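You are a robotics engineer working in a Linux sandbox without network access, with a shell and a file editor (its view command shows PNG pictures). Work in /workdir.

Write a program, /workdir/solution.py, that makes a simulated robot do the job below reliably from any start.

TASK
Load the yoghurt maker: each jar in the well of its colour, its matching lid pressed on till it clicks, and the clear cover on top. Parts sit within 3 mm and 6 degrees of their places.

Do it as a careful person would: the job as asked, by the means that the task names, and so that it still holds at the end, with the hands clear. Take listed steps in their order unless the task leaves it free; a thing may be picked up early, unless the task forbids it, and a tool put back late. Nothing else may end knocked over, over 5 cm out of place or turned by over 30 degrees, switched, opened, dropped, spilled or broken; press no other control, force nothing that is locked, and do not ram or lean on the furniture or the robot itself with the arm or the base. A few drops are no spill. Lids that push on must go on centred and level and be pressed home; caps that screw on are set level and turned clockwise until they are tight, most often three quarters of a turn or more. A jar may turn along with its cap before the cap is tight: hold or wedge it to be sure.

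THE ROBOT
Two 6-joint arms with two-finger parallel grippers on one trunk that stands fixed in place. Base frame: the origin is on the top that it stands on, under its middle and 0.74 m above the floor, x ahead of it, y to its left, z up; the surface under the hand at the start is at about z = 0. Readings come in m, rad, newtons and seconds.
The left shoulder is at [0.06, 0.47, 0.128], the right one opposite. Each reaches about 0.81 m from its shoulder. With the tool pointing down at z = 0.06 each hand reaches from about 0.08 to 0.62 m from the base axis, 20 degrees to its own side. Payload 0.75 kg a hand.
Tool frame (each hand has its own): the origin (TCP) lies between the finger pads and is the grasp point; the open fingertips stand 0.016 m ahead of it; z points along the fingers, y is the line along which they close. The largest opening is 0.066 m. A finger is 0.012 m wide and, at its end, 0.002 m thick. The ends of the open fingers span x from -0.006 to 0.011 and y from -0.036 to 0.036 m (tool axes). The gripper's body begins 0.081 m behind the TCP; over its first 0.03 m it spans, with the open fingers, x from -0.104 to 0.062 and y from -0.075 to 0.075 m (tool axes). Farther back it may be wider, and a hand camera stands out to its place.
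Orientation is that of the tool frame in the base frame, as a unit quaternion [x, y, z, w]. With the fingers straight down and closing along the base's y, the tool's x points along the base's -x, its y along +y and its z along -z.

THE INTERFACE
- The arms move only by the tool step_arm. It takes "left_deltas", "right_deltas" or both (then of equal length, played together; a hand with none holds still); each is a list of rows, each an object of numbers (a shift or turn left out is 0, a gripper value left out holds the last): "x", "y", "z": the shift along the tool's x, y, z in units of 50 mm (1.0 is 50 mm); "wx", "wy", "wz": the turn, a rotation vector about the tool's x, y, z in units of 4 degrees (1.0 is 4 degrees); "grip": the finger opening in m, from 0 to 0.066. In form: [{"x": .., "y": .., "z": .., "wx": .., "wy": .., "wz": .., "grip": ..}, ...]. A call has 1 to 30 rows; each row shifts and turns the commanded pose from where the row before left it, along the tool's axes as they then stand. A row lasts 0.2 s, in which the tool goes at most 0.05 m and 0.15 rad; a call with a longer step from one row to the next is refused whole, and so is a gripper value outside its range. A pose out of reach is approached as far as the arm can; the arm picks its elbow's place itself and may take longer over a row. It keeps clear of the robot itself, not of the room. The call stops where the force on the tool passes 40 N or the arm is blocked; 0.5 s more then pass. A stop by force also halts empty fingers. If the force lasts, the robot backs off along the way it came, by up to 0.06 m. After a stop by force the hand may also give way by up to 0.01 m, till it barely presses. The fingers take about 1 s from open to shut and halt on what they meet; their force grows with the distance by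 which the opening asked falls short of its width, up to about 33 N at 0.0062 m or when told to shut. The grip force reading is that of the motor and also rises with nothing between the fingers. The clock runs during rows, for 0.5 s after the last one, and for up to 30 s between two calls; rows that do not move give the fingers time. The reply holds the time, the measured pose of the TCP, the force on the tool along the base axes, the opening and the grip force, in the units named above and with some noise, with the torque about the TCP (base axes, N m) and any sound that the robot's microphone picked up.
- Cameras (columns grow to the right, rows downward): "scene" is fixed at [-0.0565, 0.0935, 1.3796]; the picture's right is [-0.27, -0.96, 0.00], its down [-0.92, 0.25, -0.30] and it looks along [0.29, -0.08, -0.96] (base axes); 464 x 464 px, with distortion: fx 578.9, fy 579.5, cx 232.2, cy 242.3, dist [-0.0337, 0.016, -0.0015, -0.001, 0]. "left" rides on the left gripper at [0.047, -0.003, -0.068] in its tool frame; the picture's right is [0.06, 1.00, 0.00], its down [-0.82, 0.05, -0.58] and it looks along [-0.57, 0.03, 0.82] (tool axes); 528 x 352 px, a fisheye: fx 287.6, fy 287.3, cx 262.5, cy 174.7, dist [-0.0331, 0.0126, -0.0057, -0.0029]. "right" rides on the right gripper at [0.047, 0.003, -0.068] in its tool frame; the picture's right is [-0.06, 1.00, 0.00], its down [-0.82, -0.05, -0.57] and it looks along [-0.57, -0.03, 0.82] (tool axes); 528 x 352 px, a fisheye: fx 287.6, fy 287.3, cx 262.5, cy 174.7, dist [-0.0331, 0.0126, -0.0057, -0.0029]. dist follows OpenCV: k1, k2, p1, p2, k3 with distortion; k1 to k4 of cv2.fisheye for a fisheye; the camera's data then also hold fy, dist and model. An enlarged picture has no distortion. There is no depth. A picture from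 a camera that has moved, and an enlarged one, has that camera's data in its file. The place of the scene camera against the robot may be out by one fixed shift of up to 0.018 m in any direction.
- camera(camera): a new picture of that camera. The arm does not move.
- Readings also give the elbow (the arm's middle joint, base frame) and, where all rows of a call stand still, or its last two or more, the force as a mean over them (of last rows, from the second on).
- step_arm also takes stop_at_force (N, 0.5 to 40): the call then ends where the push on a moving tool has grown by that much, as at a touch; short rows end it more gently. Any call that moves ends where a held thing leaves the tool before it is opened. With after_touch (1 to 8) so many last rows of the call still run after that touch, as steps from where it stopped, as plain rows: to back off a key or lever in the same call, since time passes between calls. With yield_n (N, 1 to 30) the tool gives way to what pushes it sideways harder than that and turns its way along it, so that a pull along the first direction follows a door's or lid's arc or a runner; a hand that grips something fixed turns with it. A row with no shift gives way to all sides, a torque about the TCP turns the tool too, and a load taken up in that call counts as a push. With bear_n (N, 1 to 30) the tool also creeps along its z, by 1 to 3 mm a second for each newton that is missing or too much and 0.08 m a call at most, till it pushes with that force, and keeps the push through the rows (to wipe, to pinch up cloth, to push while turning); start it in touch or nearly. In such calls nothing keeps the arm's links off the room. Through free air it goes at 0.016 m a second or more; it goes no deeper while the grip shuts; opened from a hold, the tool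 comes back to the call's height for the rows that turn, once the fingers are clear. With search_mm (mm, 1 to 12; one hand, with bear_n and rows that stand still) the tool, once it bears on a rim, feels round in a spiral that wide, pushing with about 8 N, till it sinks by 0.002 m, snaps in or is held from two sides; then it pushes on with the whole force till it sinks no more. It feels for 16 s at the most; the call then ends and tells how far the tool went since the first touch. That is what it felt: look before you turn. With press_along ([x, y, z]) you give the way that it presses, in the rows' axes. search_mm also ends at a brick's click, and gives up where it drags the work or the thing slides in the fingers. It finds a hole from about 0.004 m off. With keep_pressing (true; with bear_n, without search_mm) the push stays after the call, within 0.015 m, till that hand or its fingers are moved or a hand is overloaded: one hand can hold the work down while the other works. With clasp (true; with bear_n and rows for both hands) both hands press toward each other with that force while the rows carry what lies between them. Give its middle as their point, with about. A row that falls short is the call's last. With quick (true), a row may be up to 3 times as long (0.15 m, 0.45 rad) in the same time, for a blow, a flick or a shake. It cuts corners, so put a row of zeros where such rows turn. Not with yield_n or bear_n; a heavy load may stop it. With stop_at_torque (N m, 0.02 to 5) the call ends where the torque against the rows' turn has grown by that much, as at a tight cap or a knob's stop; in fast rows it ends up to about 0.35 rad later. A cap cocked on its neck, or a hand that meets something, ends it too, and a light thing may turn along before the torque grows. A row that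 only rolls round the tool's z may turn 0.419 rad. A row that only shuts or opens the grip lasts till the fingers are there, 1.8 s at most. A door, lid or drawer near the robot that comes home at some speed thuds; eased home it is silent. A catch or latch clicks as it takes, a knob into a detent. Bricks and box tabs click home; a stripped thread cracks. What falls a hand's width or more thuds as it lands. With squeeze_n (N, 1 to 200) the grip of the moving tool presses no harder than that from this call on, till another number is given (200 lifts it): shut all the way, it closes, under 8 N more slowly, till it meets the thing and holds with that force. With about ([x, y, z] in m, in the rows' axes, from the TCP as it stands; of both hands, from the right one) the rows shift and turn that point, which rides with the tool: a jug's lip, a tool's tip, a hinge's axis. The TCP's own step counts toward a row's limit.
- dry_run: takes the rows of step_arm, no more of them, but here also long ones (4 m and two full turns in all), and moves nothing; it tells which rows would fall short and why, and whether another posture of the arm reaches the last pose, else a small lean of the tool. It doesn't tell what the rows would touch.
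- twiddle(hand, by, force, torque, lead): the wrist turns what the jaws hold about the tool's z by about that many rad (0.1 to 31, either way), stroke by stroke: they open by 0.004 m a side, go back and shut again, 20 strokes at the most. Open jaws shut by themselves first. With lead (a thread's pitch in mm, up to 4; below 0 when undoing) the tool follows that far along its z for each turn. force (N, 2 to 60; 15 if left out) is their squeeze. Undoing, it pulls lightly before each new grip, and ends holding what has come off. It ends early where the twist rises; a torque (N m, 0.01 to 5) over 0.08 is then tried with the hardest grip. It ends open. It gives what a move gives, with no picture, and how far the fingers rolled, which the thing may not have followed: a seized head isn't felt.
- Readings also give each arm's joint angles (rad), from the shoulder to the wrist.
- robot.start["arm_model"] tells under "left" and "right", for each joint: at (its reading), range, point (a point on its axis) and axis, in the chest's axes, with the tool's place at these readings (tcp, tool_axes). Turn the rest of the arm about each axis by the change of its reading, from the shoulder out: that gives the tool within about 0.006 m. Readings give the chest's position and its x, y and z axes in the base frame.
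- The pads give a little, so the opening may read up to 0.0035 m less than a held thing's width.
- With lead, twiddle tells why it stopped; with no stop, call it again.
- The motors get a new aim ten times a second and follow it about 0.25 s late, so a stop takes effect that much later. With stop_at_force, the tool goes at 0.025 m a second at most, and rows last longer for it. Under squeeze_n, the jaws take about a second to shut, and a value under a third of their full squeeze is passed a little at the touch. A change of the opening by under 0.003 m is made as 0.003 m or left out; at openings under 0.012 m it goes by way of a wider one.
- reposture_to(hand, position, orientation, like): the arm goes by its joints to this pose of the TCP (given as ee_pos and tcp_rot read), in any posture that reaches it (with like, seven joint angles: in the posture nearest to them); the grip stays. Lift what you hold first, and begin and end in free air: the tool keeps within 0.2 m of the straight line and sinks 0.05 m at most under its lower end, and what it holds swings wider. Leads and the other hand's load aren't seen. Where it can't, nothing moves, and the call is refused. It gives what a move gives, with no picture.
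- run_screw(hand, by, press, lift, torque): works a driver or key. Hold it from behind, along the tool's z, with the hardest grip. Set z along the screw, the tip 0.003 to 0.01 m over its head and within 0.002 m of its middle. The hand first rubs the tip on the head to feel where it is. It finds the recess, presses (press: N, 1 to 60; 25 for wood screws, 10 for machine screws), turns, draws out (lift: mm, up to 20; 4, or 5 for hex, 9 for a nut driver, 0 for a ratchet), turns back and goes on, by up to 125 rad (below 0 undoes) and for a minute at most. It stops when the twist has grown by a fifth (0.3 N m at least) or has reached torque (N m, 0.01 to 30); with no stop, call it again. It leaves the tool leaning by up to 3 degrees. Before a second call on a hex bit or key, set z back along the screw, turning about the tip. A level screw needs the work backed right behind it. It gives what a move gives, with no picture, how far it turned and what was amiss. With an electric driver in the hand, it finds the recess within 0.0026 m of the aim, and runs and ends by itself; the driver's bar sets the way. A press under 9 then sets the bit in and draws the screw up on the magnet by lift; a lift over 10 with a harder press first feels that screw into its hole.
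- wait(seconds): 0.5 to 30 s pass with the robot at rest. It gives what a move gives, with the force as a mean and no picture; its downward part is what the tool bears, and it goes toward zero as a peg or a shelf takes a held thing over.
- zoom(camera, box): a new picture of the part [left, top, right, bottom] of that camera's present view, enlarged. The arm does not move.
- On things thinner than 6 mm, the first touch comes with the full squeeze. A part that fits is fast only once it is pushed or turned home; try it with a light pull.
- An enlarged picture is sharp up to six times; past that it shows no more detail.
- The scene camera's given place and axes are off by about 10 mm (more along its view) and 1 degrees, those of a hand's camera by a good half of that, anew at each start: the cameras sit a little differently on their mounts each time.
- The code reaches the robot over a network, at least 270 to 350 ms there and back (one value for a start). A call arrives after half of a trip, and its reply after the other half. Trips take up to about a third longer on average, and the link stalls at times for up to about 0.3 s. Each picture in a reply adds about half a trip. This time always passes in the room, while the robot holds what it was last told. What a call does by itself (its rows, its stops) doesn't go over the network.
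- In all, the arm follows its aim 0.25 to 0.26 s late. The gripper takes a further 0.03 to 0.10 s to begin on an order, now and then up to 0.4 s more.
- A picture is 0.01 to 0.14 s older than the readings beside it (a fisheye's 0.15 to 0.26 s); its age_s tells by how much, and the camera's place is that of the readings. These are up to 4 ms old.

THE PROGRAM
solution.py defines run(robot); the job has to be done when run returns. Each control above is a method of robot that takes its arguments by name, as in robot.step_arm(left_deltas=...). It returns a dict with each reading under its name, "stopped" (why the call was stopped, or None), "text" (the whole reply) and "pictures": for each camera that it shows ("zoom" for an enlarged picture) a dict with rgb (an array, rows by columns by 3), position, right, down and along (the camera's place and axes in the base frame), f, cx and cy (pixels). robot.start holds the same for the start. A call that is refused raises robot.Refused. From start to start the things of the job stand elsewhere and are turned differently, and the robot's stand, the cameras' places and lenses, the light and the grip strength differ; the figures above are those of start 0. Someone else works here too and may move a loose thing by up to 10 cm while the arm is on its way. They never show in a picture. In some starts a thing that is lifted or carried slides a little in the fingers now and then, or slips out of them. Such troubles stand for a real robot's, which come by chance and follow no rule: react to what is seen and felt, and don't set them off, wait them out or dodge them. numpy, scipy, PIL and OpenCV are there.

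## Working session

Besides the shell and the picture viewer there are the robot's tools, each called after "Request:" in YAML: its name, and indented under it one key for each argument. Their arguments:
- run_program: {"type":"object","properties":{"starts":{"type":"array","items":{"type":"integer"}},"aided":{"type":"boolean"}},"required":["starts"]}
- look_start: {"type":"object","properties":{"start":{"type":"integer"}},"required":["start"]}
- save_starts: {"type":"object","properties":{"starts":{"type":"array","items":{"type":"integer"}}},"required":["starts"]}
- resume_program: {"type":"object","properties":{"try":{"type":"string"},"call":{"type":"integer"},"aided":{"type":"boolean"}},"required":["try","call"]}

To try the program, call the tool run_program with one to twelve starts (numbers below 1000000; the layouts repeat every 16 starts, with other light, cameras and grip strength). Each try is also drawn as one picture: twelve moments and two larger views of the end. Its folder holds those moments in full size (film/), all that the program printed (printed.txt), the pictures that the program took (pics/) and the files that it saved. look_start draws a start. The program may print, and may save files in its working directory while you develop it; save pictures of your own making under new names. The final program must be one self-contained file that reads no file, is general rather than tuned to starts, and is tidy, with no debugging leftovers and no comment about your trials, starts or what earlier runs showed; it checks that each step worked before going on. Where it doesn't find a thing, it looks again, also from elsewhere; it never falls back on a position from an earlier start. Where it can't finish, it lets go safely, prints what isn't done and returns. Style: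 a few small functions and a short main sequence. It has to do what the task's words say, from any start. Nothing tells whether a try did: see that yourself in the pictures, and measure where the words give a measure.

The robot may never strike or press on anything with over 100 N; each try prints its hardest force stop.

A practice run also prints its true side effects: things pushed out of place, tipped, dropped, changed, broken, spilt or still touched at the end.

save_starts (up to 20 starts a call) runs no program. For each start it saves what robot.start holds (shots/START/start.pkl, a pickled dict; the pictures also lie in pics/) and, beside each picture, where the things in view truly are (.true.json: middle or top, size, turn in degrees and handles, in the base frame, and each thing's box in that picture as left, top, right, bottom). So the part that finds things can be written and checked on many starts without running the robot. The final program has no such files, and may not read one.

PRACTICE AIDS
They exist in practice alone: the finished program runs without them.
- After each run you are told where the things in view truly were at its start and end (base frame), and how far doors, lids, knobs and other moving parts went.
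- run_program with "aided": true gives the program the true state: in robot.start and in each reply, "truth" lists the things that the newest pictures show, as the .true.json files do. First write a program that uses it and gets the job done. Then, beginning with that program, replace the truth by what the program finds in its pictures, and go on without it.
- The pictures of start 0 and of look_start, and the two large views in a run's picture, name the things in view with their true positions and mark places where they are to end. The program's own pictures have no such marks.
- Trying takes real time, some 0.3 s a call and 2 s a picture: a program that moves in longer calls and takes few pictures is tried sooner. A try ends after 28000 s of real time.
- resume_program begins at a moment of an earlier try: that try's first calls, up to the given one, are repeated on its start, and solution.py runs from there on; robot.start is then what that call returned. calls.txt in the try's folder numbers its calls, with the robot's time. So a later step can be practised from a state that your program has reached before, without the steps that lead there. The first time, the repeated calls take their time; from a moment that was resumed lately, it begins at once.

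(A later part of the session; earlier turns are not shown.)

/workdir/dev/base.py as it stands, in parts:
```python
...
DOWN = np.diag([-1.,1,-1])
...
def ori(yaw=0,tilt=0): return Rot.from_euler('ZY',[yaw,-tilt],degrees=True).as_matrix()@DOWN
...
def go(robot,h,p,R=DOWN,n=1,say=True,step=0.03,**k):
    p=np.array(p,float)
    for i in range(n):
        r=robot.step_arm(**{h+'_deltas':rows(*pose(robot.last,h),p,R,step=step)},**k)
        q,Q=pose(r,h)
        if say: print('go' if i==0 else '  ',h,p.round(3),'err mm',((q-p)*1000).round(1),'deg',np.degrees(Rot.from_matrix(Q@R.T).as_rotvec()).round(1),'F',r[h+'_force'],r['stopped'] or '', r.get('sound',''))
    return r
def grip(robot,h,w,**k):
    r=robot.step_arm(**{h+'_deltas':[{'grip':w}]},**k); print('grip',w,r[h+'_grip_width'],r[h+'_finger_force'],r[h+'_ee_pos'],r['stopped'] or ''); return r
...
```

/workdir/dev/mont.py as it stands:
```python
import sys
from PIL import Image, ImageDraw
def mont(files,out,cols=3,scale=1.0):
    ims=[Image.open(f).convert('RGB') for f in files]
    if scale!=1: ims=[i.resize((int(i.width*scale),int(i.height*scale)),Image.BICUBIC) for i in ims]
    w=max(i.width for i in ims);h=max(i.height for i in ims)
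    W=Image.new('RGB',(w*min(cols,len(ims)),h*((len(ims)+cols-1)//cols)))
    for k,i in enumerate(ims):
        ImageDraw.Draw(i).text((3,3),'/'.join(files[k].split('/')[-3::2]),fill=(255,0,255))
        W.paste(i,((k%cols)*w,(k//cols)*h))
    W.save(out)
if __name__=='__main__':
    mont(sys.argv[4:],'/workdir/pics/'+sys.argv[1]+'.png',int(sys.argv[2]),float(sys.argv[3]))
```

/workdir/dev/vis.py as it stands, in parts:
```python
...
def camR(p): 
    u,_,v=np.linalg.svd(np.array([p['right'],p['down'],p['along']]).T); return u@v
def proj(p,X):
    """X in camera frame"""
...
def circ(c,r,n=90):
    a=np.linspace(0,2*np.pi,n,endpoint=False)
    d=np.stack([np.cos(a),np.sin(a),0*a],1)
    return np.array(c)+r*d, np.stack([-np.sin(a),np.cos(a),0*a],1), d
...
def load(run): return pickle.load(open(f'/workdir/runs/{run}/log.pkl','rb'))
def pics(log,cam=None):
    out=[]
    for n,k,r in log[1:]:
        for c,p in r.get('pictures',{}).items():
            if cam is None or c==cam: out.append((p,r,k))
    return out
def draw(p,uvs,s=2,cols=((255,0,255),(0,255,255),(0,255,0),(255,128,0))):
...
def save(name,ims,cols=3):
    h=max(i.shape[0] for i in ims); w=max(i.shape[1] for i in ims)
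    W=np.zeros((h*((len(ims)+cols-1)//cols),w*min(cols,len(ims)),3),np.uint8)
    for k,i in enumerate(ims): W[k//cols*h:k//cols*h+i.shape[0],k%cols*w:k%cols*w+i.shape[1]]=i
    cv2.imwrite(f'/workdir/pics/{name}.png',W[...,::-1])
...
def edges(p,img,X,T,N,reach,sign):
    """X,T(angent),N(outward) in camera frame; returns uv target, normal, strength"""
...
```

```bash
cd /workdir/dev && python3 - <<'EOF'
import re
s=open('vis.py').read()
s=s.replace("""    out=[]
    for n,k,r in log[1:]:
        for c,p in r.get('pictures',{}).items():
            if cam is None or c==cam: out.append((p,r,k))""","""    out=[]; last=dict(log[0][2])
    for n,k,r in log[1:]:
        last={**last,**r}
        for c,p in r.get('pictures',{}).items():
            if cam is None or c==cam: out.append((p,last,k))""")
open('vis.py','w').write(s)
from vis import *
l=load('004_start0'); print(l[4][0],{k:v for k,v in l[4][2].items() if k not in('pictures','truth')})
EOF
python3 a2.py 004_start2 004_start0
```

```text
camera {'stopped': None, 'text': 'taken', 'taken': ''}
[ 0.188 -0.11   0.2  ] tcp err [ 5.5  3.8 -3.7] rot base [-0.1 -1.4  1.3] tool [ 0.1 -1.4 -1.3] 243 0.36 [ 1.23  0.08  1.57 -0.    1.5   1.23]
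[ 0.156 -0.112  0.159] tcp err [ 5.1  2.3 -1.5] rot base [ 1.  -1.2  2.4] tool [-1.  -1.2 -2.3] 281 0.46 [ 1.31  0.06  1.72 -0.    1.36  1.31]
[ 0.137 -0.111  0.119] tcp err [ 2.7  5.4 -3.6] rot base [-0.5 -2.8  2.1] tool [ 0.5 -2.8 -2.1] 291 0.48 [1.36 0.09 1.84 0.   1.22 1.36]
[ 0.147 -0.08   0.121] tcp err [ 4.4  3.4 -0.8] rot base [ 0.8 -1.   2.3] tool [-0.8 -1.  -2.3] 274 0.56 [1.35 0.19 1.7  0.   1.26 1.35]
[ 0.168 -0.141  0.12 ] tcp err [ 4.6  3.3 -2.7] rot base [ 0.6 -1.4  2.2] tool [-0.6 -1.4 -2.2] 220 0.44 [1.25 0.02 1.92 0.   1.2  1.25]
[ 0.156 -0.11   0.14 ] tcp err [ 4.9  2.8 -1.6] rot base [ 0.8 -1.2  2.5] tool [-0.8 -1.2 -2.5] 275 0.44 [1.31 0.08 1.76 0.   1.3  1.31]
[ 0.158 -0.141  0.14 ] tcp err [ 0.8  8.5 -2.2] rot base [-1.1 -1.7  1.8] tool [ 1.9 -0.4 -1.8] 250 0.56 [ 1.28 -0.01  1.88 -0.    1.27  0.49]
[ 0.187 -0.152  0.14 ] tcp err [-1.3  6.6 -1.8] rot base [-0.8 -0.5  2.5] tool [ 0.5  0.8 -2.5] 264 0.49 [ 1.19 -0.01  1.88  0.    1.27 -0.38]
[ 0.218 -0.139  0.139] tcp err [-5.4  2.5 -2.3] rot base [-0.7 -1.1  1.4] tool [ 0.2  1.3 -1.4] 262 0.46 [ 1.12  0.06  1.8  -0.    1.28 -1.23]
[ 0.157 -0.081  0.14 ] tcp err [ 6.2  1.4 -2.8] rot base [-0.6 -1.2  1.3] tool [-0.5 -1.3 -1.3] 269 0.5 [ 1.33  0.18  1.64 -0.    1.33  2.11]
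[ 0.188 -0.07   0.14 ] tcp err [ 1.4 -2.7 -1.7] rot base [-0.5 -2.2  2.6] tool [-2.2 -0.5 -2.6] 273 0.47 [1.26 0.23 1.56 0.   1.35 2.84]
[ 0.136 -0.162  0.12 ] tcp err [-0.3  6.8 -0.2] rot base [ 0.1 -2.   1.8] tool [ 0.8 -1.4 -2.2] 278 0.49 [ 1.44 -0.24  2.24 -0.25  0.86  0.7 ]
[ 0.117 -0.182  0.101] tcp err [-2.4  7.1  2. ] rot base [-0.3 -2.6  1.7] tool [ 0.5 -1.4 -2.7] 299 0.43 [ 1.71 -0.37  2.57 -0.93  0.64  1.51]
[ 0.187 -0.11   0.16 ] tcp err [ 0.   5.4 -5.2] rot base [ 0.4 -1.1  1.2] tool [ 0.9 -1.  -0.9] 255 0.35 [1.18 0.32 1.41 0.1  1.75 0.3 ]
[ 0.157 -0.112  0.14 ] tcp err [ 4.6  2.9 -1.6] rot base [ 0.8 -1.2  2.4] tool [-0.8 -1.2 -2.4] 283 0.45 [ 1.31  0.08  1.77 -0.    1.29  1.31]
[ 0.159 -0.111  0.142] tcp err [ 4.9  2.7 -1.5] rot base [ 0.9 -1.2  2.5] tool [-0.9 -1.2 -2.5] 262 0.43 [1.3  0.08 1.77 0.   1.29 1.3 ]
[ 0.16  -0.109  0.14 ] tcp err [ 4.9  2.6 -1.7] rot base [ 0.8 -1.2  2.5] tool [-0.8 -1.2 -2.4] 262 0.41 [1.3  0.09 1.76 0.   1.3  1.3 ]
[ 0.156 -0.109  0.138] tcp err [ 4.8  3.1 -1.7] rot base [ 0.8 -1.2  2.5] tool [-0.8 -1.2 -2.5] 272 0.43 [1.31 0.09 1.76 0.   1.29 1.3 ]
[ 0.158 -0.112  0.141] tcp err [ 4.8  3.  -1.7] rot base [ 0.8 -1.2  2.5] tool [-0.8 -1.2 -2.5] 273 0.42 [1.31 0.08 1.77 0.   1.29 1.3 ]
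[ 0.156 -0.11   0.137] tcp err [ 4.7  3.  -1.5] rot base [ 0.8 -1.2  2.5] tool [-0.8 -1.2 -2.5] 274 0.41 [ 1.31  0.08  1.78 -0.    1.28  1.31]
[ 0.157 -0.112  0.138] tcp err [ 4.9  2.7 -1.8] rot base [ 0.8 -1.2  2.5] tool [-0.8 -1.3 -2.5] 264 0.42 [1.31 0.09 1.77 0.   1.3  1.3 ]
[ 0.153 -0.11   0.14 ] tcp err [ 4.8  2.9 -1.4] rot base [ 0.8 -1.2  2.5] tool [-0.8 -1.2 -2.5] 276 0.45 [1.32 0.08 1.78 0.   1.28 1.31]
[ 0.159 -0.113  0.142] tcp err [ 4.8  2.9 -1.6] rot base [ 0.7 -1.3  2.5] tool [-0.8 -1.3 -2.5] 254 0.42 [1.3  0.08 1.77 0.   1.3  1.31]
[ 0.159 -0.111  0.142] tcp err [ 4.9  2.4 -1.7] rot base [ 1.  -1.3  2.6] tool [-1.  -1.3 -2.6] 237 0.44 [ 1.31  0.08  1.77 -0.01  1.29  1.31]
[ 0.159 -0.111  0.142] tcp err [ 5.1  2.1 -1.6] rot base [ 1.1 -1.1  2.2] tool [-1.1 -1.1 -2.2] 227 0.49 [ 1.31  0.08  1.77 -0.01  1.29  1.31]
[ 0.159 -0.111  0.143] tcp err [ 8.3  4.5 -2.1] rot base [-0.1  0.5  1.4] tool [ 0.1  0.6 -1.4] 184 0.47 [ 1.31  0.08  1.77 -0.01  1.29  1.31]
[ 0.159 -0.111  0.143] tcp err [ 4.8  2.7 -1.6] rot base [ 0.8 -1.2  2.5] tool [-0.9 -1.2 -2.4] 258 0.42 [ 1.31  0.08  1.76 -0.01  1.29  1.31]
[ 0.29 -0.13  0.2 ] tcp err [-1.   6.3  6.4] rot base [ 0.7  1.  -2.7] tool [-0.7  1.   2.7] 259 0.46 [0.98 0.18 1.44 0.   1.52 0.98]
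[ 0.26  -0.129  0.159] tcp err [-3.3  7.8  8.5] rot base [-0.2  0.7 -3.4] tool [0.2 0.7 3.4] 304 0.57 [1.04 0.14 1.62 0.   1.38 1.04]
[ 0.24  -0.129  0.12 ] tcp err [-5.9  5.5  6.8] rot base [ 0.9 -0.8 -3.5] tool [-0.9 -0.8  3.5] 297 0.44 [1.09 0.14 1.76 0.   1.24 1.08]
[ 0.25  -0.097  0.121] tcp err [-5.5  4.8  8. ] rot base [ 1.4 -0.5 -3.1] tool [-1.4 -0.5  3.1] 275 0.51 [ 1.1   0.25  1.61 -0.    1.29  1.1 ]
[ 0.27  -0.159  0.12 ] tcp err [-2.1  6.8  9.4] rot base [-0.1  1.5 -3.7] tool [0.1 1.4 3.7] 259 0.49 [0.98 0.11 1.8  0.   1.23 0.97]
[ 0.26  -0.128  0.141] tcp err [-3.4  7.4  8.6] rot base [-0.1  0.8 -3.5] tool [0.1 0.8 3.5] 292 0.68 [ 1.04  0.16  1.66 -0.    1.32  1.04]
[ 0.261 -0.16   0.14 ] tcp err [-5.6  3.7  7.5] rot base [ 0.8  0.6 -3.4] tool [-1.  -0.2  3.4] 291 0.66 [1.   0.07 1.78 0.   1.29 0.2 ]
[ 0.29  -0.168  0.14 ] tcp err [-7.2 -0.7  8.8] rot base [ 1.4 -0.2 -3.5] tool [ 0.2 -1.4  3.5] 293 0.57 [ 0.92  0.11  1.74 -0.    1.3  -0.65]
[ 0.321 -0.159  0.14 ] tcp err [-4.8 -5.3  6.8] rot base [ 2.7 -0.2 -3.4] tool [ 2.1 -1.8  3.4] 282 0.63 [ 0.87  0.19  1.62 -0.    1.34 -1.48]
[ 0.259 -0.098  0.14 ] tcp err [-1.1  4.9  7.1] rot base [ 1.   0.4 -2.9] tool [-0.5  1.   2.9] 290 0.59 [ 1.08  0.24  1.55 -0.    1.35  1.86]
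[ 0.29  -0.088  0.14 ] tcp err [2.7 0.8 9.3] rot base [ 2.   0.9 -3.9] tool [0.9 2.  3.8] 297 0.52 [1.03 0.32 1.43 0.   1.39 2.6 ]
[ 0.24 -0.18  0.12] tcp err [-8.6 -0.1  7.3] rot base [ 2.   0.7 -3.2] tool [-0.6 -1.   3.7] 289 0.56 [ 1.05 -0.19  2.19 -0.09  0.8   0.23]
[ 0.217 -0.2    0.099] tcp err [-10.8  -2.4   5.9] rot base [ 2.4  1.7 -2.7] tool [-0.5 -0.7  3.9] 280 0.5 [ 1.16 -0.37  2.57 -0.59  0.32  0.78]
[ 0.291 -0.127  0.16 ] tcp err [-4.9  4.9  6.4] rot base [ 0.4 -0.6 -2.3] tool [-0.6 -0.7  2.2] 277 0.4 [0.96 0.44 1.21 0.04 1.83 0.09]
[ 0.26 -0.13  0.14] tcp err [-3.4  7.2  8.4] rot base [-0.   0.8 -3.5] tool [0.  0.8 3.5] 291 0.64 [ 1.04  0.15  1.67 -0.    1.32  1.04]
[ 0.263 -0.129  0.143] tcp err [-3.4  7.5  8.5] rot base [-0.2  0.8 -3.5] tool [0.2 0.8 3.5] 293 0.59 [1.03 0.15 1.66 0.   1.32 1.03]
[ 0.261 -0.126  0.139] tcp err [-3.8  7.4  8.5] rot base [-0.1  0.7 -3.5] tool [0.1 0.8 3.5] 293 0.64 [1.04 0.17 1.66 0.   1.32 1.03]
[ 0.26  -0.127  0.138] tcp err [-2.6  7.6  8.9] rot base [-0.1  1.1 -3.8] tool [0.1 1.1 3.8] 292 0.64 [ 1.04  0.16  1.66 -0.    1.32  1.04]
[ 0.26  -0.13   0.141] tcp err [-3.5  7.6  8.3] rot base [-0.   0.7 -3.5] tool [0.1 0.7 3.5] 284 0.59 [ 1.04  0.15  1.67 -0.    1.32  1.04]
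[ 0.26  -0.129  0.138] tcp err [-2.8  7.5  9.1] rot base [ 0.   1.1 -3.8] tool [-0.   1.1  3.8] 293 0.65 [1.04 0.15 1.68 0.   1.3  1.04]
[ 0.262 -0.127  0.14 ] tcp err [-3.4  7.7  8.5] rot base [-0.2  0.8 -3.5] tool [0.2 0.8 3.5] 293 0.67 [1.04 0.16 1.67 0.   1.31 1.04]
[ 0.256 -0.13   0.139] tcp err [-3.4  7.   8.6] rot base [ 0.1  0.8 -3.5] tool [-0.1  0.8  3.5] 285 0.56 [1.05 0.15 1.68 0.   1.31 1.04]
[ 0.26  -0.13   0.143] tcp err [-3.5  7.3  8.4] rot base [-0.1  0.7 -3.5] tool [0.1 0.7 3.5] 294 0.61 [ 1.04  0.15  1.67 -0.    1.32  1.04]
[ 0.261 -0.128  0.144] tcp err [-2.6  8.1  8.8] rot base [-0.4  1.1 -4. ] tool [0.4 1.1 4. ] 268 0.57 [ 1.04  0.15  1.66 -0.    1.32  1.04]
[ 0.261 -0.128  0.144] tcp err [-3.5  5.   7.1] rot base [ 1.2  0.5 -3.9] tool [-1.1  0.5  3.9] 225 0.43 [1.04 0.15 1.66 0.   1.32 1.04]
[ 0.261 -0.128  0.144] tcp err [0.4 5.  8.6] rot base [ 1.   2.6 -2.7] tool [-1.   2.5  2.7] 213 0.54 [ 1.04  0.15  1.66 -0.    1.32  1.03]
[ 0.261 -0.128  0.144] tcp err [-3.9  7.3  8.3] rot base [-0.1  0.6 -3.5] tool [0.1 0.6 3.5] 281 0.61 [1.04 0.15 1.66 0.   1.32 1.04]
```

```bash
cd /workdir && cat >> dev/base.py <<'EOF'
def truth(robot,name):
    t=[t for t in robot.last['truth'] if name in t['name']]
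    return t[0] if t else None
def tpos(robot,name):
    robot.camera(camera='scene'); t=truth(robot,name); return np.array(t['centre'])
def zoomat(robot,X,size):
    p=robot.start['pictures']['scene']; d=np.array(X)-p['position']; z=d@p['along']
    u=p['cx']+p['f']*(d@p['right'])/z; v=p['cy']+p['f']*(d@p['down'])/z; h=size/2*p['f']/z
    return robot.zoom(camera='scene',box=[float(x) for x in (max(0,u-h),max(0,v-h),min(464,u+h),min(464,v+h))])
EOF
cat > dev/e3.py <<'EOF'
def main(robot):
    h='left'; G=lambda p,R=DOWN,n=2,**k: go(robot,h,p,R,n=n,say=False,**k)
    j=tpos(robot,'blueberry')
    zoomat(robot,j,0.16)
    for d,yaw in [((0,0,.13),0),((-.02,0,.07),0),((0,0,.05),-45)]:
        G(j+d,ori(yaw)); robot.camera(camera=h)
    robot.zoom(camera=h,box=[164,0,364,200])
    j=np.array(truth(robot,'blueberry')['centre'])
    G(j+(0,0,.15)); 
    l=tpos(robot,'yellow jar lid'); 
    j=tpos(robot,'lemon'); 
    for d in [(0,0,.15),(0,0,.09),(0,0,.06)]:
        G(j+d,ori(-30)); robot.camera(camera=h)
    robot.zoom(camera=h,box=[164,0,364,200])
    G(j+(0,0,.024),ori(-30)); robot.camera(camera=h)
    grip(robot,h,0.0); robot.camera(camera=h)
    G(j+(0,0,.10),ori(-30)); robot.camera(camera=h); print(truth(robot,'lemon'))
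    G(j+(0,0,.2),ori(-30,50)); robot.camera(camera=h); zoomat(robot,j+(0,0,.18),.16)
    G(j+(0,0,.06),ori(-30)); go(robot,h,j+(0,0,.015),ori(-30),step=.005,stop_at_force=12); grip(robot,h,.066)
    G(j+(0,0,.15),ori(-30))
    l=tpos(robot,'red jar lid')
    for d in [(0,0,.12),(0,0,.06),(0,0,.035)]:
        G(l+d,ori(-60)); robot.camera(camera=h)
    r=go(robot,h,l+(0,0,.0),ori(-60),step=.005,stop_at_force=8); print(r['text']); G(np.array(r['left_ee_pos'])+(0,0,.003),ori(-60)); robot.camera(camera=h)
    grip(robot,h,0.0)
    G(l+(0,0,.12),ori(-60)); robot.camera(camera=h)
    G((.3,.2,.35),ori(-90,80)); robot.camera(camera=h)
    go(robot,'right',(.33,-.02,.33),ori(90,55),say=False); robot.camera(camera='right'); robot.zoom(camera='right',box=[184,40,344,200])
EOF
cat dev/base.py dev/e3.py > solution.py
```

```text
(no output)
```

Request:
run_program:
  starts: [7]
  aided: true

```text
start 7: the program ran to its end; ended at 81 s after 68 calls; force stops 0; side effects: yog red lid is still touched; picture: runs/005_start7/film.png
truly, at the start (base frame, m): yoghurt maker middle [0.315, 0.016, 0.025], turned -93.0 degrees; cherry yoghurt jar middle [0.444, 0.172, 0.046], turned 155.0 degrees; blueberry yoghurt jar middle [0.42, 0.458, 0.025], turned -175.0 degrees; lemon yoghurt jar middle [0.35, 0.337, 0.046], turned 11.0 degrees; apple yoghurt jar middle [0.458, 0.274, 0.046], turned -5.0 degrees; clear cover middle [0.239, -0.255, 0.041], turned 19.0 degrees; red jar lid middle [0.345, 0.192, 0.018], turned 90.0 degrees; blue jar lid middle [0.26, 0.212, 0.018], turned 153.0 degrees; yellow jar lid middle [0.253, 0.412, 0.015], turned 29.0 degrees; green jar lid middle [0.221, 0.317, 0.018], turned -54.0 degrees; yoghurt board middle [0.345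, 0.275, 0.005], turned -90.0 degrees; light switch rocker middle [0.735, 0.5, 0.353], turned to -7.0 degrees (shut -7.0, open 7.0)
truly, at the end (base frame, m): yoghurt maker middle [0.315, 0.016, 0.025], turned -93.0 degrees; cherry yoghurt jar middle [0.444, 0.172, 0.046], turned 155.0 degrees; blueberry yoghurt jar middle [0.42, 0.458, 0.025], turned -175.0 degrees; lemon yoghurt jar middle [0.358, 0.338, 0.046], turned 11.0 degrees; apple yoghurt jar middle [0.458, 0.274, 0.046], turned -5.0 degrees; clear cover middle [0.239, -0.255, 0.041], turned 19.0 degrees; red jar lid middle [0.29, 0.186, 0.347], turned 11.0 degrees; blue jar lid middle [0.26, 0.212, 0.018], turned 153.0 degrees; yellow jar lid middle [0.253, 0.412, 0.015], turned 29.0 degrees; green jar lid middle [0.221, 0.317, 0.018], turned -54.0 degrees; yoghurt board middle [0.345, 0.275, 0.005], turned -90.0 degrees; yoghurt leaflet middle [0.607, 0.03, 0.133], turned -87.0 degrees
truly, parts that move: light switch rocker turns from -7 (shut) to 7 (open) degrees: -7 at the start, -7 to -7 on the way, -7 at the end
grip 0.0 0.0494 33.1 [0.3492, 0.3365, 0.0685] 
{'name': 'lemon yoghurt jar', 'centre': [0.353, 0.341, 0.124], 'size': [0.05, 0.05, 0.072], 'yaw': 11.0, 'tilt': 0, 'foot_top_z': [0.088, 0.16]}
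go left [0.35  0.337 0.061] err mm [ 4.8 -2.2  7.7] deg [-0.1 -0.7 -0. ] F [-0.2, 0.2, -0.2] stopped in row 9 (left hand): the force on the tool changed by as much as was asked; the commanded pose now lies on the row's line, as far along as the tool got 
grip 0.066 0.066 0.0 [0.3526, 0.3355, 0.0684] 
go left [0.345 0.192 0.018] err mm [ 0.6 -0.5  9. ] deg [-0.  -0.3 -0. ] F [3.3, -2.5, 0.7] stopped in row 7 (left hand): the force on the tool changed by as much as was asked; the commanded pose now lies on the row's line, as far along as the tool got 
clock: 63.4
left_ee_pos: [0.3456, 0.1915, 0.027]
left_tcp_rot: [0.5, 0.866, 0.001, 0.002]
left_force: [3.3, -2.5, 0.7]
left_torque: [-0.28, -0.09, 0.07]
left_grip_width: 0.066
left_finger_force: 0.1
left_joint angles: [0.775, 0.316, 0.0, 1.848, -0.003, 0.976, -0.272]
left_elbow: [0.1671, 0.3651, 0.395]
right_ee_pos: [0.3953, -0.4711, 0.203]
right_tcp_rot: [0.0, 1.0, -0.001, -0.006]
right_force: [0.5, 0.2, 0.1]
right_torque: [0.02, -0.04, 0.02]
right_grip_width: 0.066
right_finger_force: 0.1
right_joint angles: [-0.002, -0.066, 0.0, 1.733, -0.002, 1.489, -0.002]
right_elbow: [0.0991, -0.47, 0.431]
left joints allow a turn about the tool's z of: [2.793, -3.316]
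chest position: [-0.0001, 0.0001, 0.128]
chest axes: [[1.0, 0.0, 0.0], [0.0, 1.0, 0.0], [0.0, 0.0, 1.0]]
stopped in row 7 (left hand): the force on the tool changed by as much as was asked; the commanded pose now lies on the row's line, as far along as the tool got
grip 0.0 0.0509 32.1 [0.3441, 0.1935, 0.028]
```

```bash
cd /workdir; F=($(ls runs/005_start7/pics/*.png | grep -v 000_ | grep -v scene)); python3 dev/mont.py m 4 0.9 ${F[@]:0:12}; python3 dev/mont.py m2 4 0.9 ${F[@]:12}
```

```text
(no output)
```

View /workdir/pics/m.png

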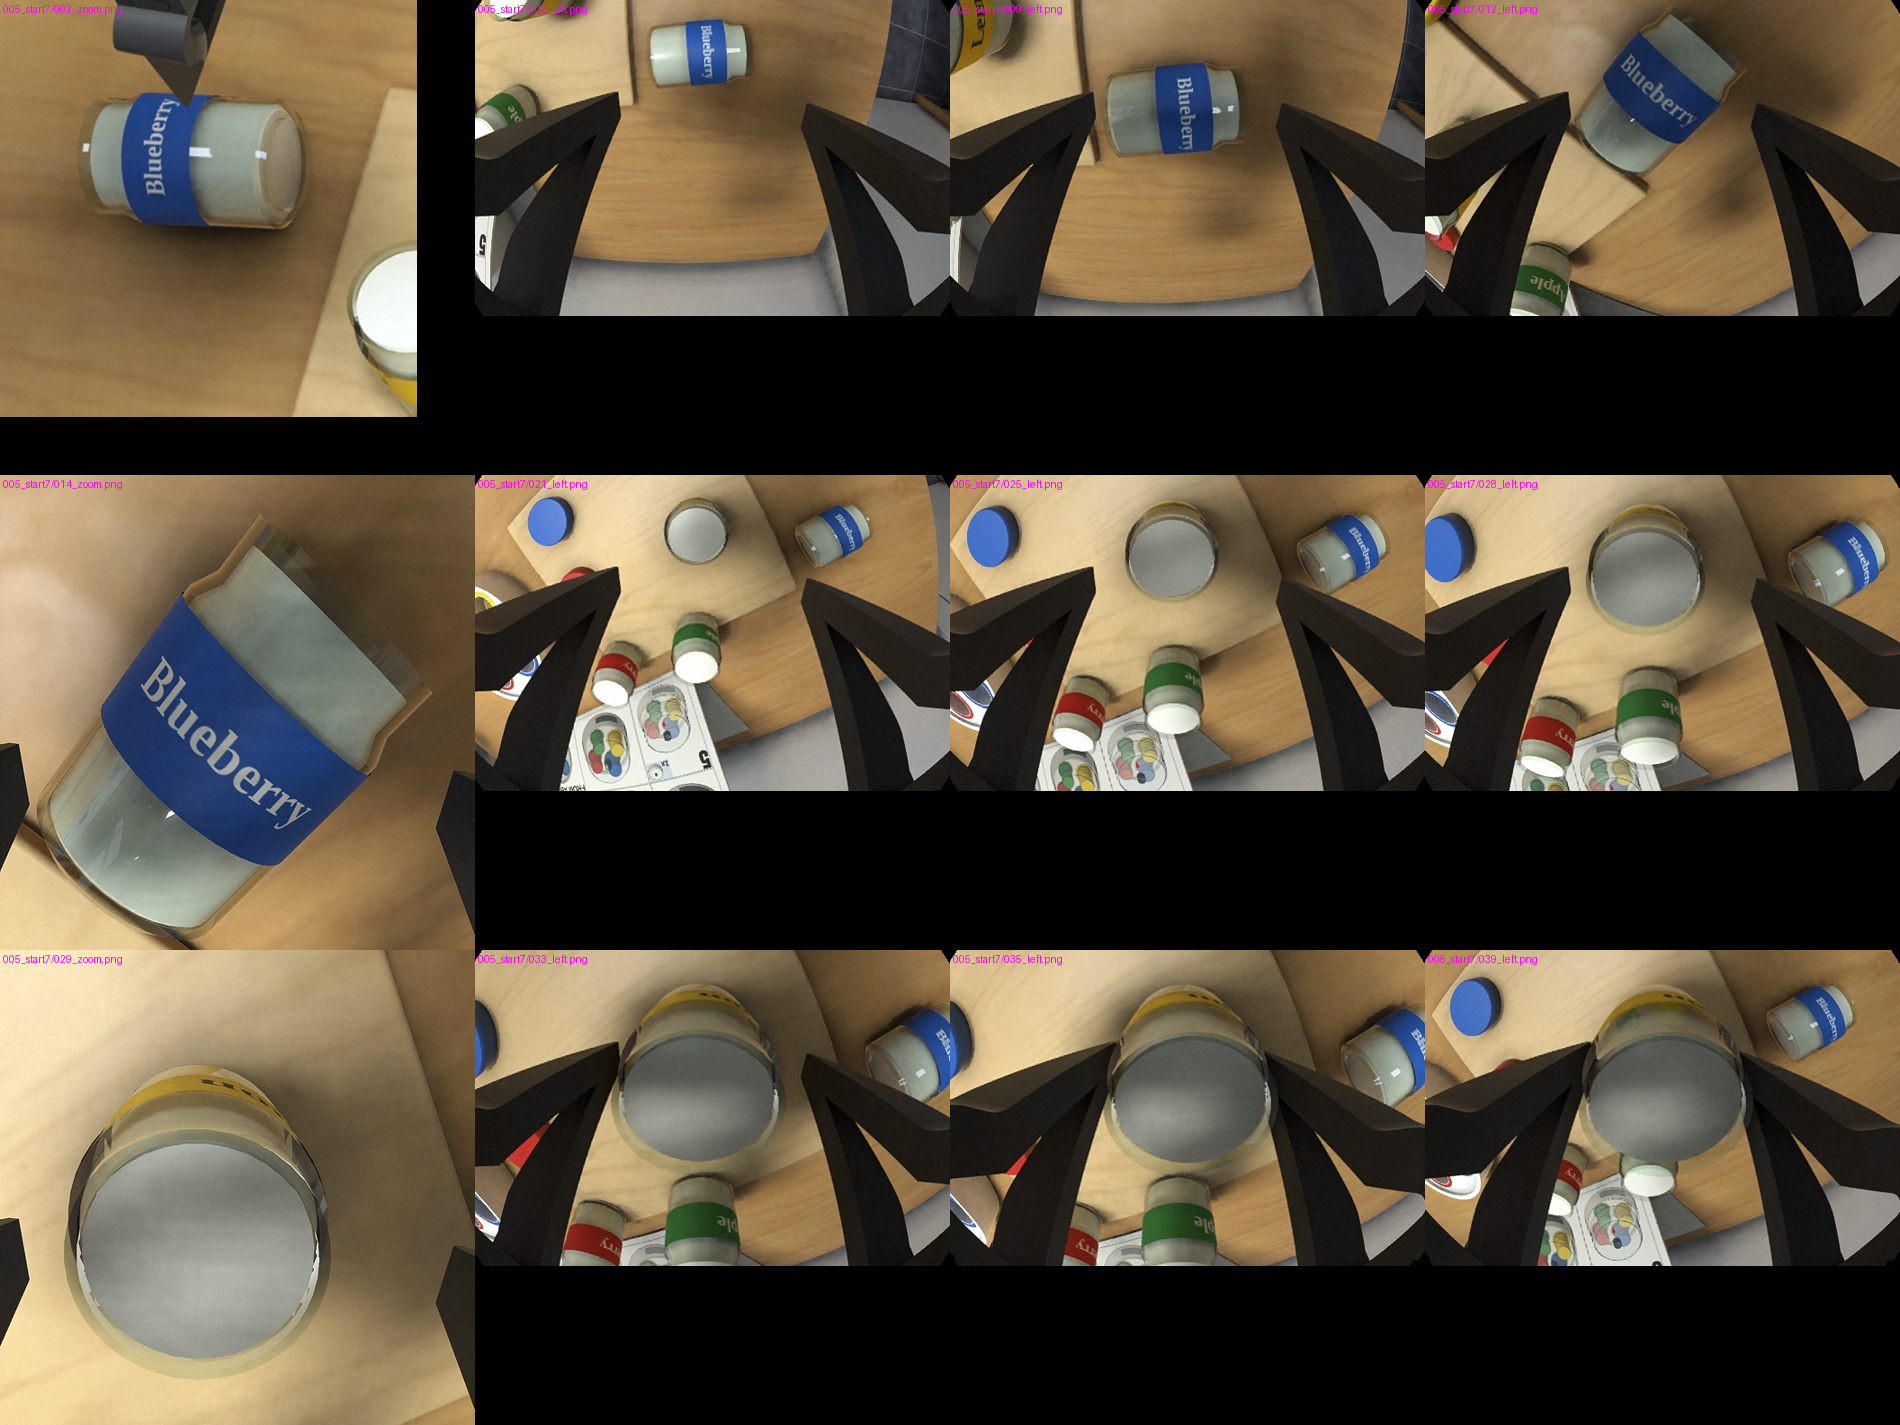

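View /workdir/pics/m2.png

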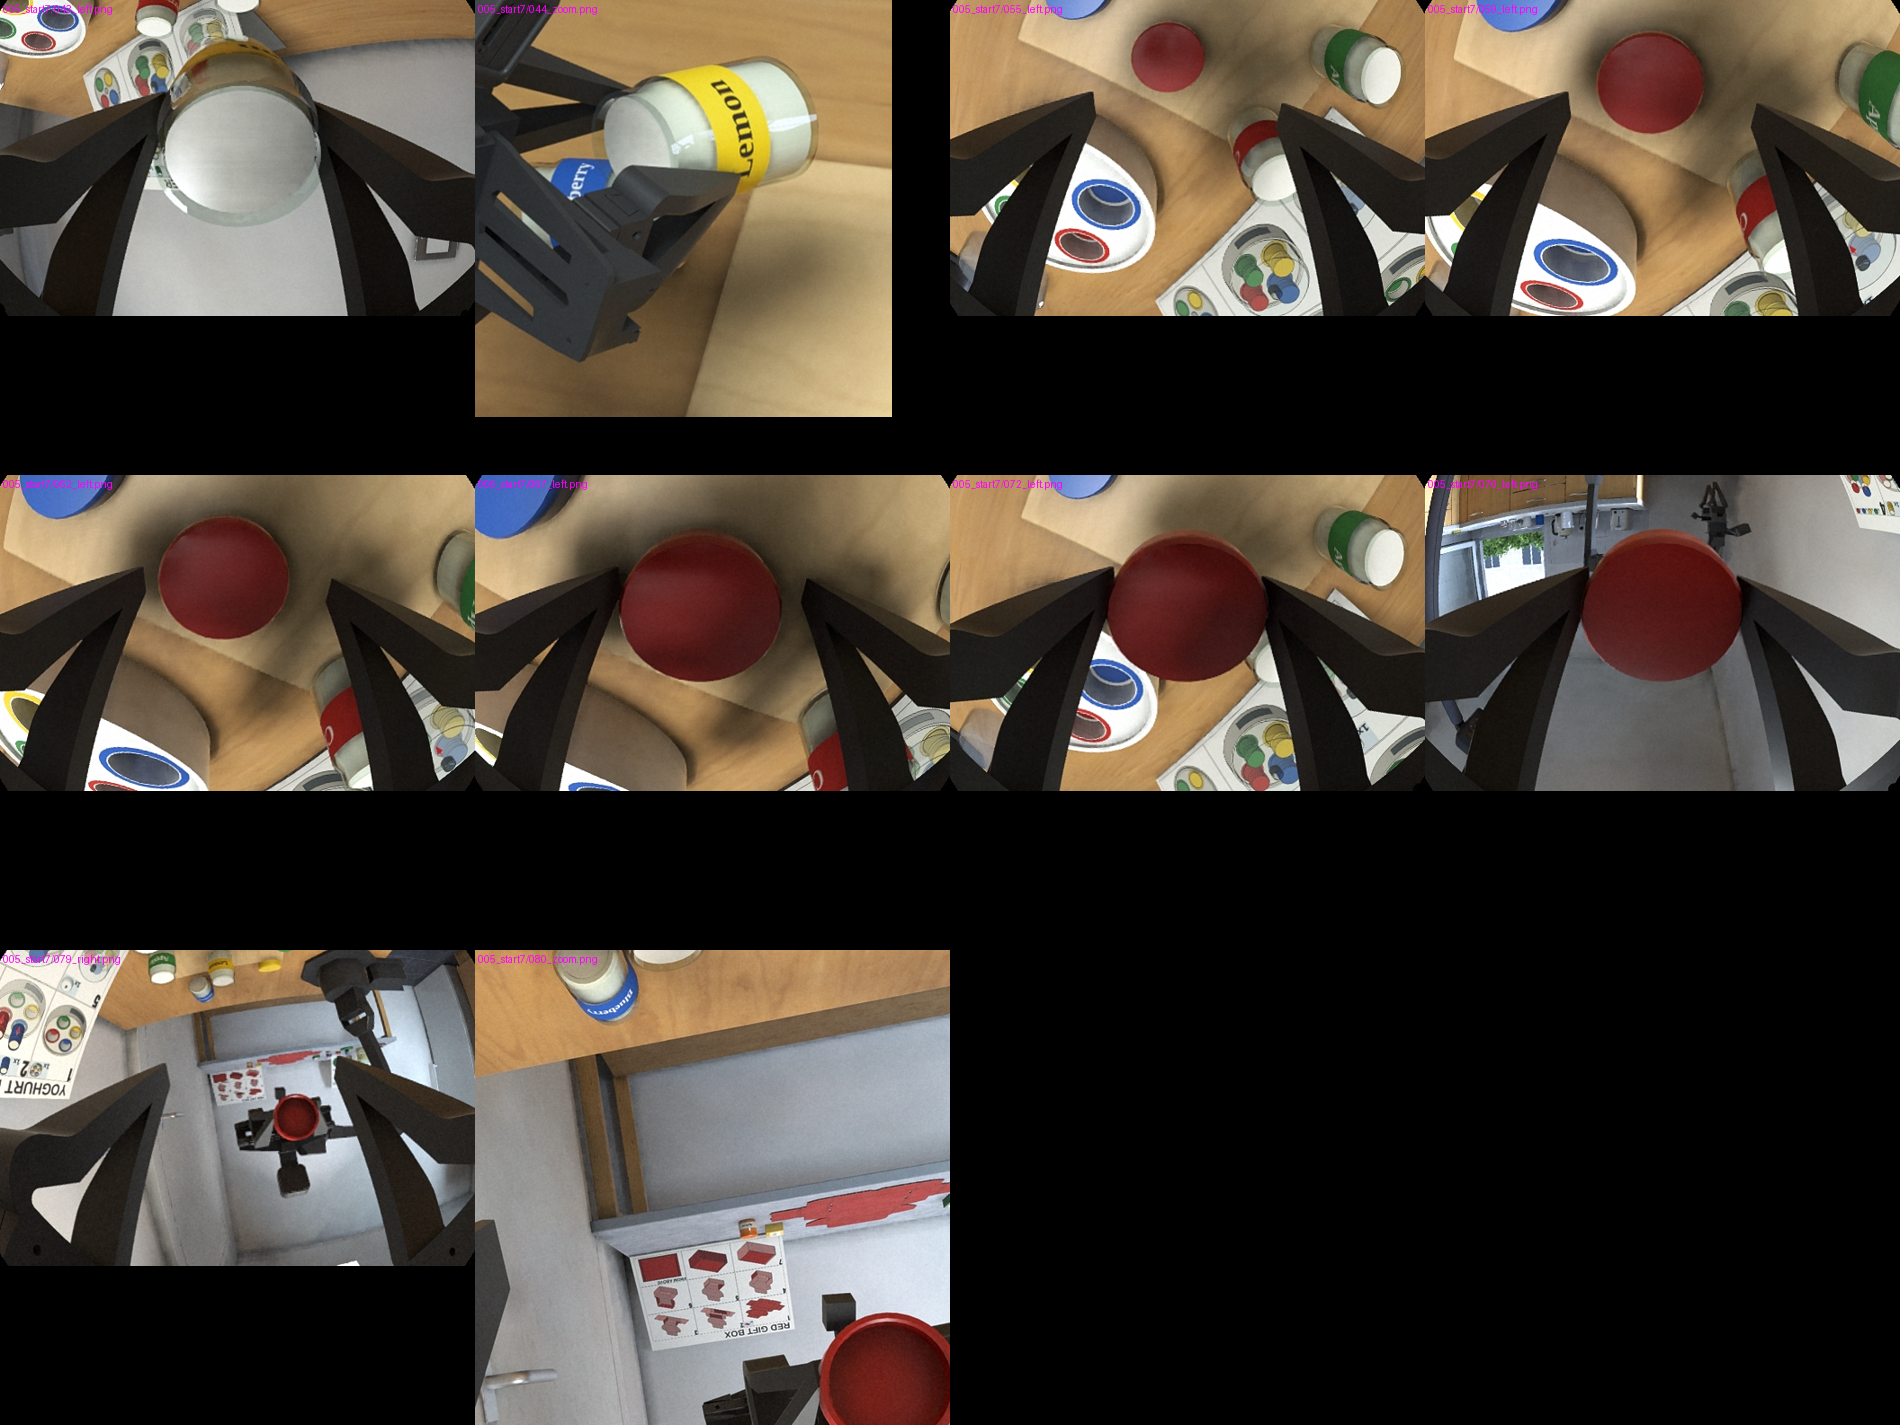

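```bash
cd /workdir
cd dev && cat > a3.py <<'EOF'
from vis import *
log=load('005_start7'); P=[x for x in pics(log) if x[0].get('model')!='radial']
for i,(p,r,k) in enumerate(P): print(i,k,p['f'],end='; ')
def frame(a):
    a=a/np.linalg.norm(a); x=np.cross([0,1,.01],a); x/=np.linalg.norm(x); return np.array([x,np.cross(a,x),a]).T
# lying jar, zoom picture 4: fit label
p=P[4][0]; rgb=p['rgb'].astype('f4'); B=cv2.GaussianBlur(((rgb[...,2]-rgb[...,0])/(rgb.max(2)+10)).astype('f4'),(0,0),.7)
Rc=camR(p)
def lab(R,t,z0,z1,r=.0251):
    eye=-R.T@t; out=[]
    for z,s in((z0,-1),(z1,1)):
        X,T,N=circ((0,0,z),r,120); v=((eye-X)*N).sum(1)>0.003; out.append((X[v],T[v],np.tile([0,0,s],(v.sum(),1))))
    d=np.hypot(*eye[:2]); a0=np.arctan2(eye[1],eye[0])
    for s in(-1,1):
        a=a0+s*np.arccos(r/d); n=np.array([np.cos(a),np.sin(a),0]); z=np.linspace(z0+.002,z1-.002,20)
        out.append((n*r+z[:,None]*[0,0,1],np.tile([0,0,1],(20,1)),np.tile(n,(20,1))))
    return [np.concatenate(x) for x in zip(*out)]
import sys
ims=[]
for idx,a0,off in((4,[-.09,1,0],(0,0,0)),(0,[-.09,1,0],(0,0,0))):
  p=P[idx][0]; rgb=p['rgb'].astype('f4'); B=cv2.GaussianBlur(((rgb[...,2]-rgb[...,0])/(rgb.max(2)+10)).astype('f4'),(0,0),.7); Rc=camR(p)
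  a=np.array(a0,float); R=Rc.T@frame(a); t=Rc.T@(np.array([.42,.458,.025])-.036*a/np.linalg.norm(a)-p['position']); z0,z1=.030,.053
  ys,xs=np.nonzero(B>.45); c=np.array([(xs.mean()-p['cx'])/p['f'],(ys.mean()-p['cy'])/p['f'],1]); m=t+R[:,2]*.042; t=t+c*m[2]-m
  for reach in (30,20,12,8,5,3,3):
    X,T,N=lab(R,t,z0,z1)
    q,n,g=edges(p,B,X@R.T+t,T@R.T,N@R.T,reach,-1); ok=g>.1
    def res(v):
        dR=Rot.from_rotvec(R@[v[3],v[4],0]).as_matrix(); Y=X.copy(); Y[:,2]=z1+(Y[:,2]-z1)*(1+v[5]*(reach<10))
        return np.r_[((proj(p,Y[ok]@(dR@R).T+t+v[:3])-q[ok])*n[ok]).sum(1),v[5]*1e-3]
    o=least_squares(res,np.zeros(6),loss='cauchy',f_scale=reach/4,x_scale=[.001]*3+[.01]*3); v=o.x
    R=Rot.from_rotvec(R@[v[3],v[4],0]).as_matrix()@R; t=t+v[:3]; z0=z1+(z0-z1)*(1+v[5]*(reach<10))
  print('\nlabel h',z1-z0,np.median(abs(o.fun)),Rc@t+p['position'],Rc@R[:,2])
  # side profile: sample the plane through the axis that is tangent-ish to the view
  eye=-R.T@t; d=np.hypot(*eye[:2]); a0=np.arctan2(eye[1],eye[0])
  zz=np.arange(-.008,.08,.000125); rr=np.arange(-.03,.03,.000125)
  ang=a0+np.sign(rr)*np.arccos(abs(rr)/d)
  X=np.stack(np.broadcast_arrays((abs(rr)*np.cos(ang))[None],(abs(rr)*np.sin(ang))[None],zz[::-1,None]),-1)
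  uv=proj(p,X@R.T+t); im=cv2.remap(p['rgb'],uv[...,0].astype('f4'),uv[...,1].astype('f4'),cv2.INTER_CUBIC)
  im=np.clip(im*1.5,0,255).astype('u1')
  for z in range(-5,80,5):
      y=int((.08-z/1000)/.000125); cv2.line(im,(0,y),(60,y),(255,0,255)); cv2.line(im,(420,y),(480,y),(255,0,255)); cv2.putText(im,str(z),(2,y-2),0,.4,(255,255,255))
  for r in(-25,-22.5,-20,20,22.5,25):
      x=int((r+30)*8); cv2.line(im,(x,0),(x,50),(255,0,255));cv2.line(im,(x,670),(x,704),(255,0,255))
  ims.append(im)
z=P[-1][0]['rgb'][330:528,370:528]; ims.append(cv2.resize(z,None,fx=3,fy=3,interpolation=cv2.INTER_CUBIC))
save('m',ims)
EOF
python3 a3.py
```

```text
0 {'camera': 'scene', 'box': [60.58206290412713, 181.65608811954917, 112.4665946541468, 233.54061986956884]} 3311.8; 1 {'camera': 'left'} 287.6; 2 {'camera': 'left'} 287.6; 3 {'camera': 'left'} 287.6; 4 {'camera': 'left', 'box': [164, 0, 364, 200]} 617.8; 5 {'camera': 'left'} 287.6; 6 {'camera': 'left'} 287.6; 7 {'camera': 'left'} 287.6; 8 {'camera': 'left', 'box': [164, 0, 364, 200]} 617.8; 9 {'camera': 'left'} 287.6; 10 {'camera': 'left'} 287.6; 11 {'camera': 'left'} 287.6; 12 {'camera': 'left'} 287.6; 13 {'camera': 'scene', 'box': [64.69427629844137, 168.8596665345348, 128.67940005600406, 232.84479029209749]} 2685.3; 14 {'camera': 'left'} 287.6; 15 {'camera': 'left'} 287.6; 16 {'camera': 'left'} 287.6; 17 {'camera': 'left'} 287.6; 18 {'camera': 'left'} 287.6; 19 {'camera': 'left'} 287.6; 20 {'camera': 'right'} 287.6; 21 {'camera': 'right', 'box': [184, 40, 344, 200]} 843.1; 
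label h 61.31464407385005 0.05586380325519489 [-7.52897207 61.13041298 -2.7829785 ] [-0.12969126  0.99049064 -0.04591803]

label h 0.0258966469251993 0.13232974595043115 [0.43333154 0.42535787 0.044673  ] [-0.08093459  0.99669807 -0.00652296]
```

View /workdir/pics/m.png

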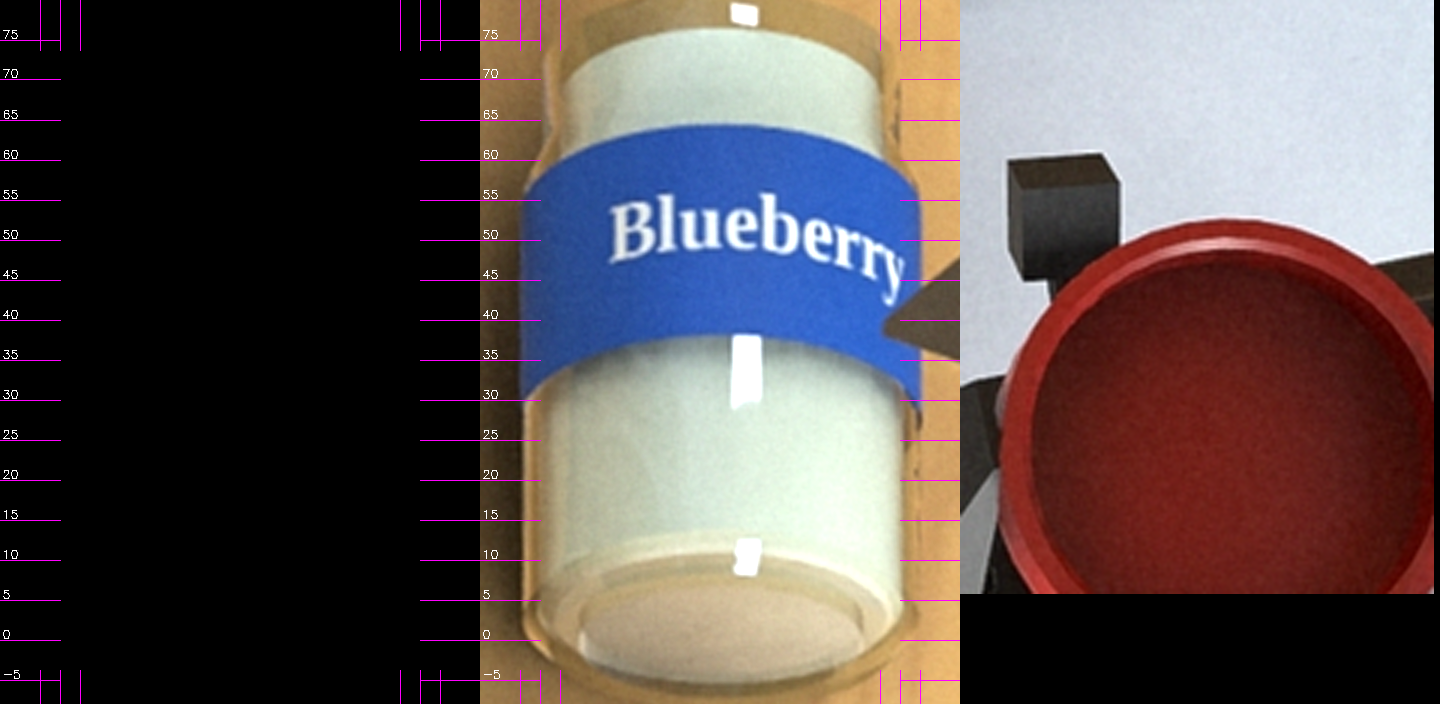

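```bash
cd /workdir/dev && sed -i 's/z0,z1=.030,.053$/z0,z1=.027,.053/; s/v\[5\]\*1e-3\]/v[5]*1e-1,v[:3]*100,v[3:5]*10]/; s/for reach in (30,20,12,8,5,3,3)/for reach in (16,12,12,8,8,5,3,3)/; s/^for i,(p,r,k) in enumerate(P).*//' a3.py && sed -i 's/for idx,a0,off in((4,\[-.09,1,0\],(0,0,0)),(0,\[-.09,1,0\],(0,0,0)))/for idx,a0,off in((4,[-.09,1,0],(0,0,0)),(2,[-.09,1,0],(0,0,0)))/; s/t=t+c\*m\[2\]-m/t=t+c*(m[2]-.006)-m/; s/(B>.45)/(B>.55)/' a3.py && python3 a3.py
```

```text
label h 0.022053683362868927 0.20607565333292957 [0.42089981 0.41387704 0.03098603] [-0.12738714  0.99150272 -0.02636063]

label h 0.02593720006390767 0.11898572953372383 [0.41767066 0.41842154 0.03137409] [-0.12992456  0.99019633 -0.05129162]
```

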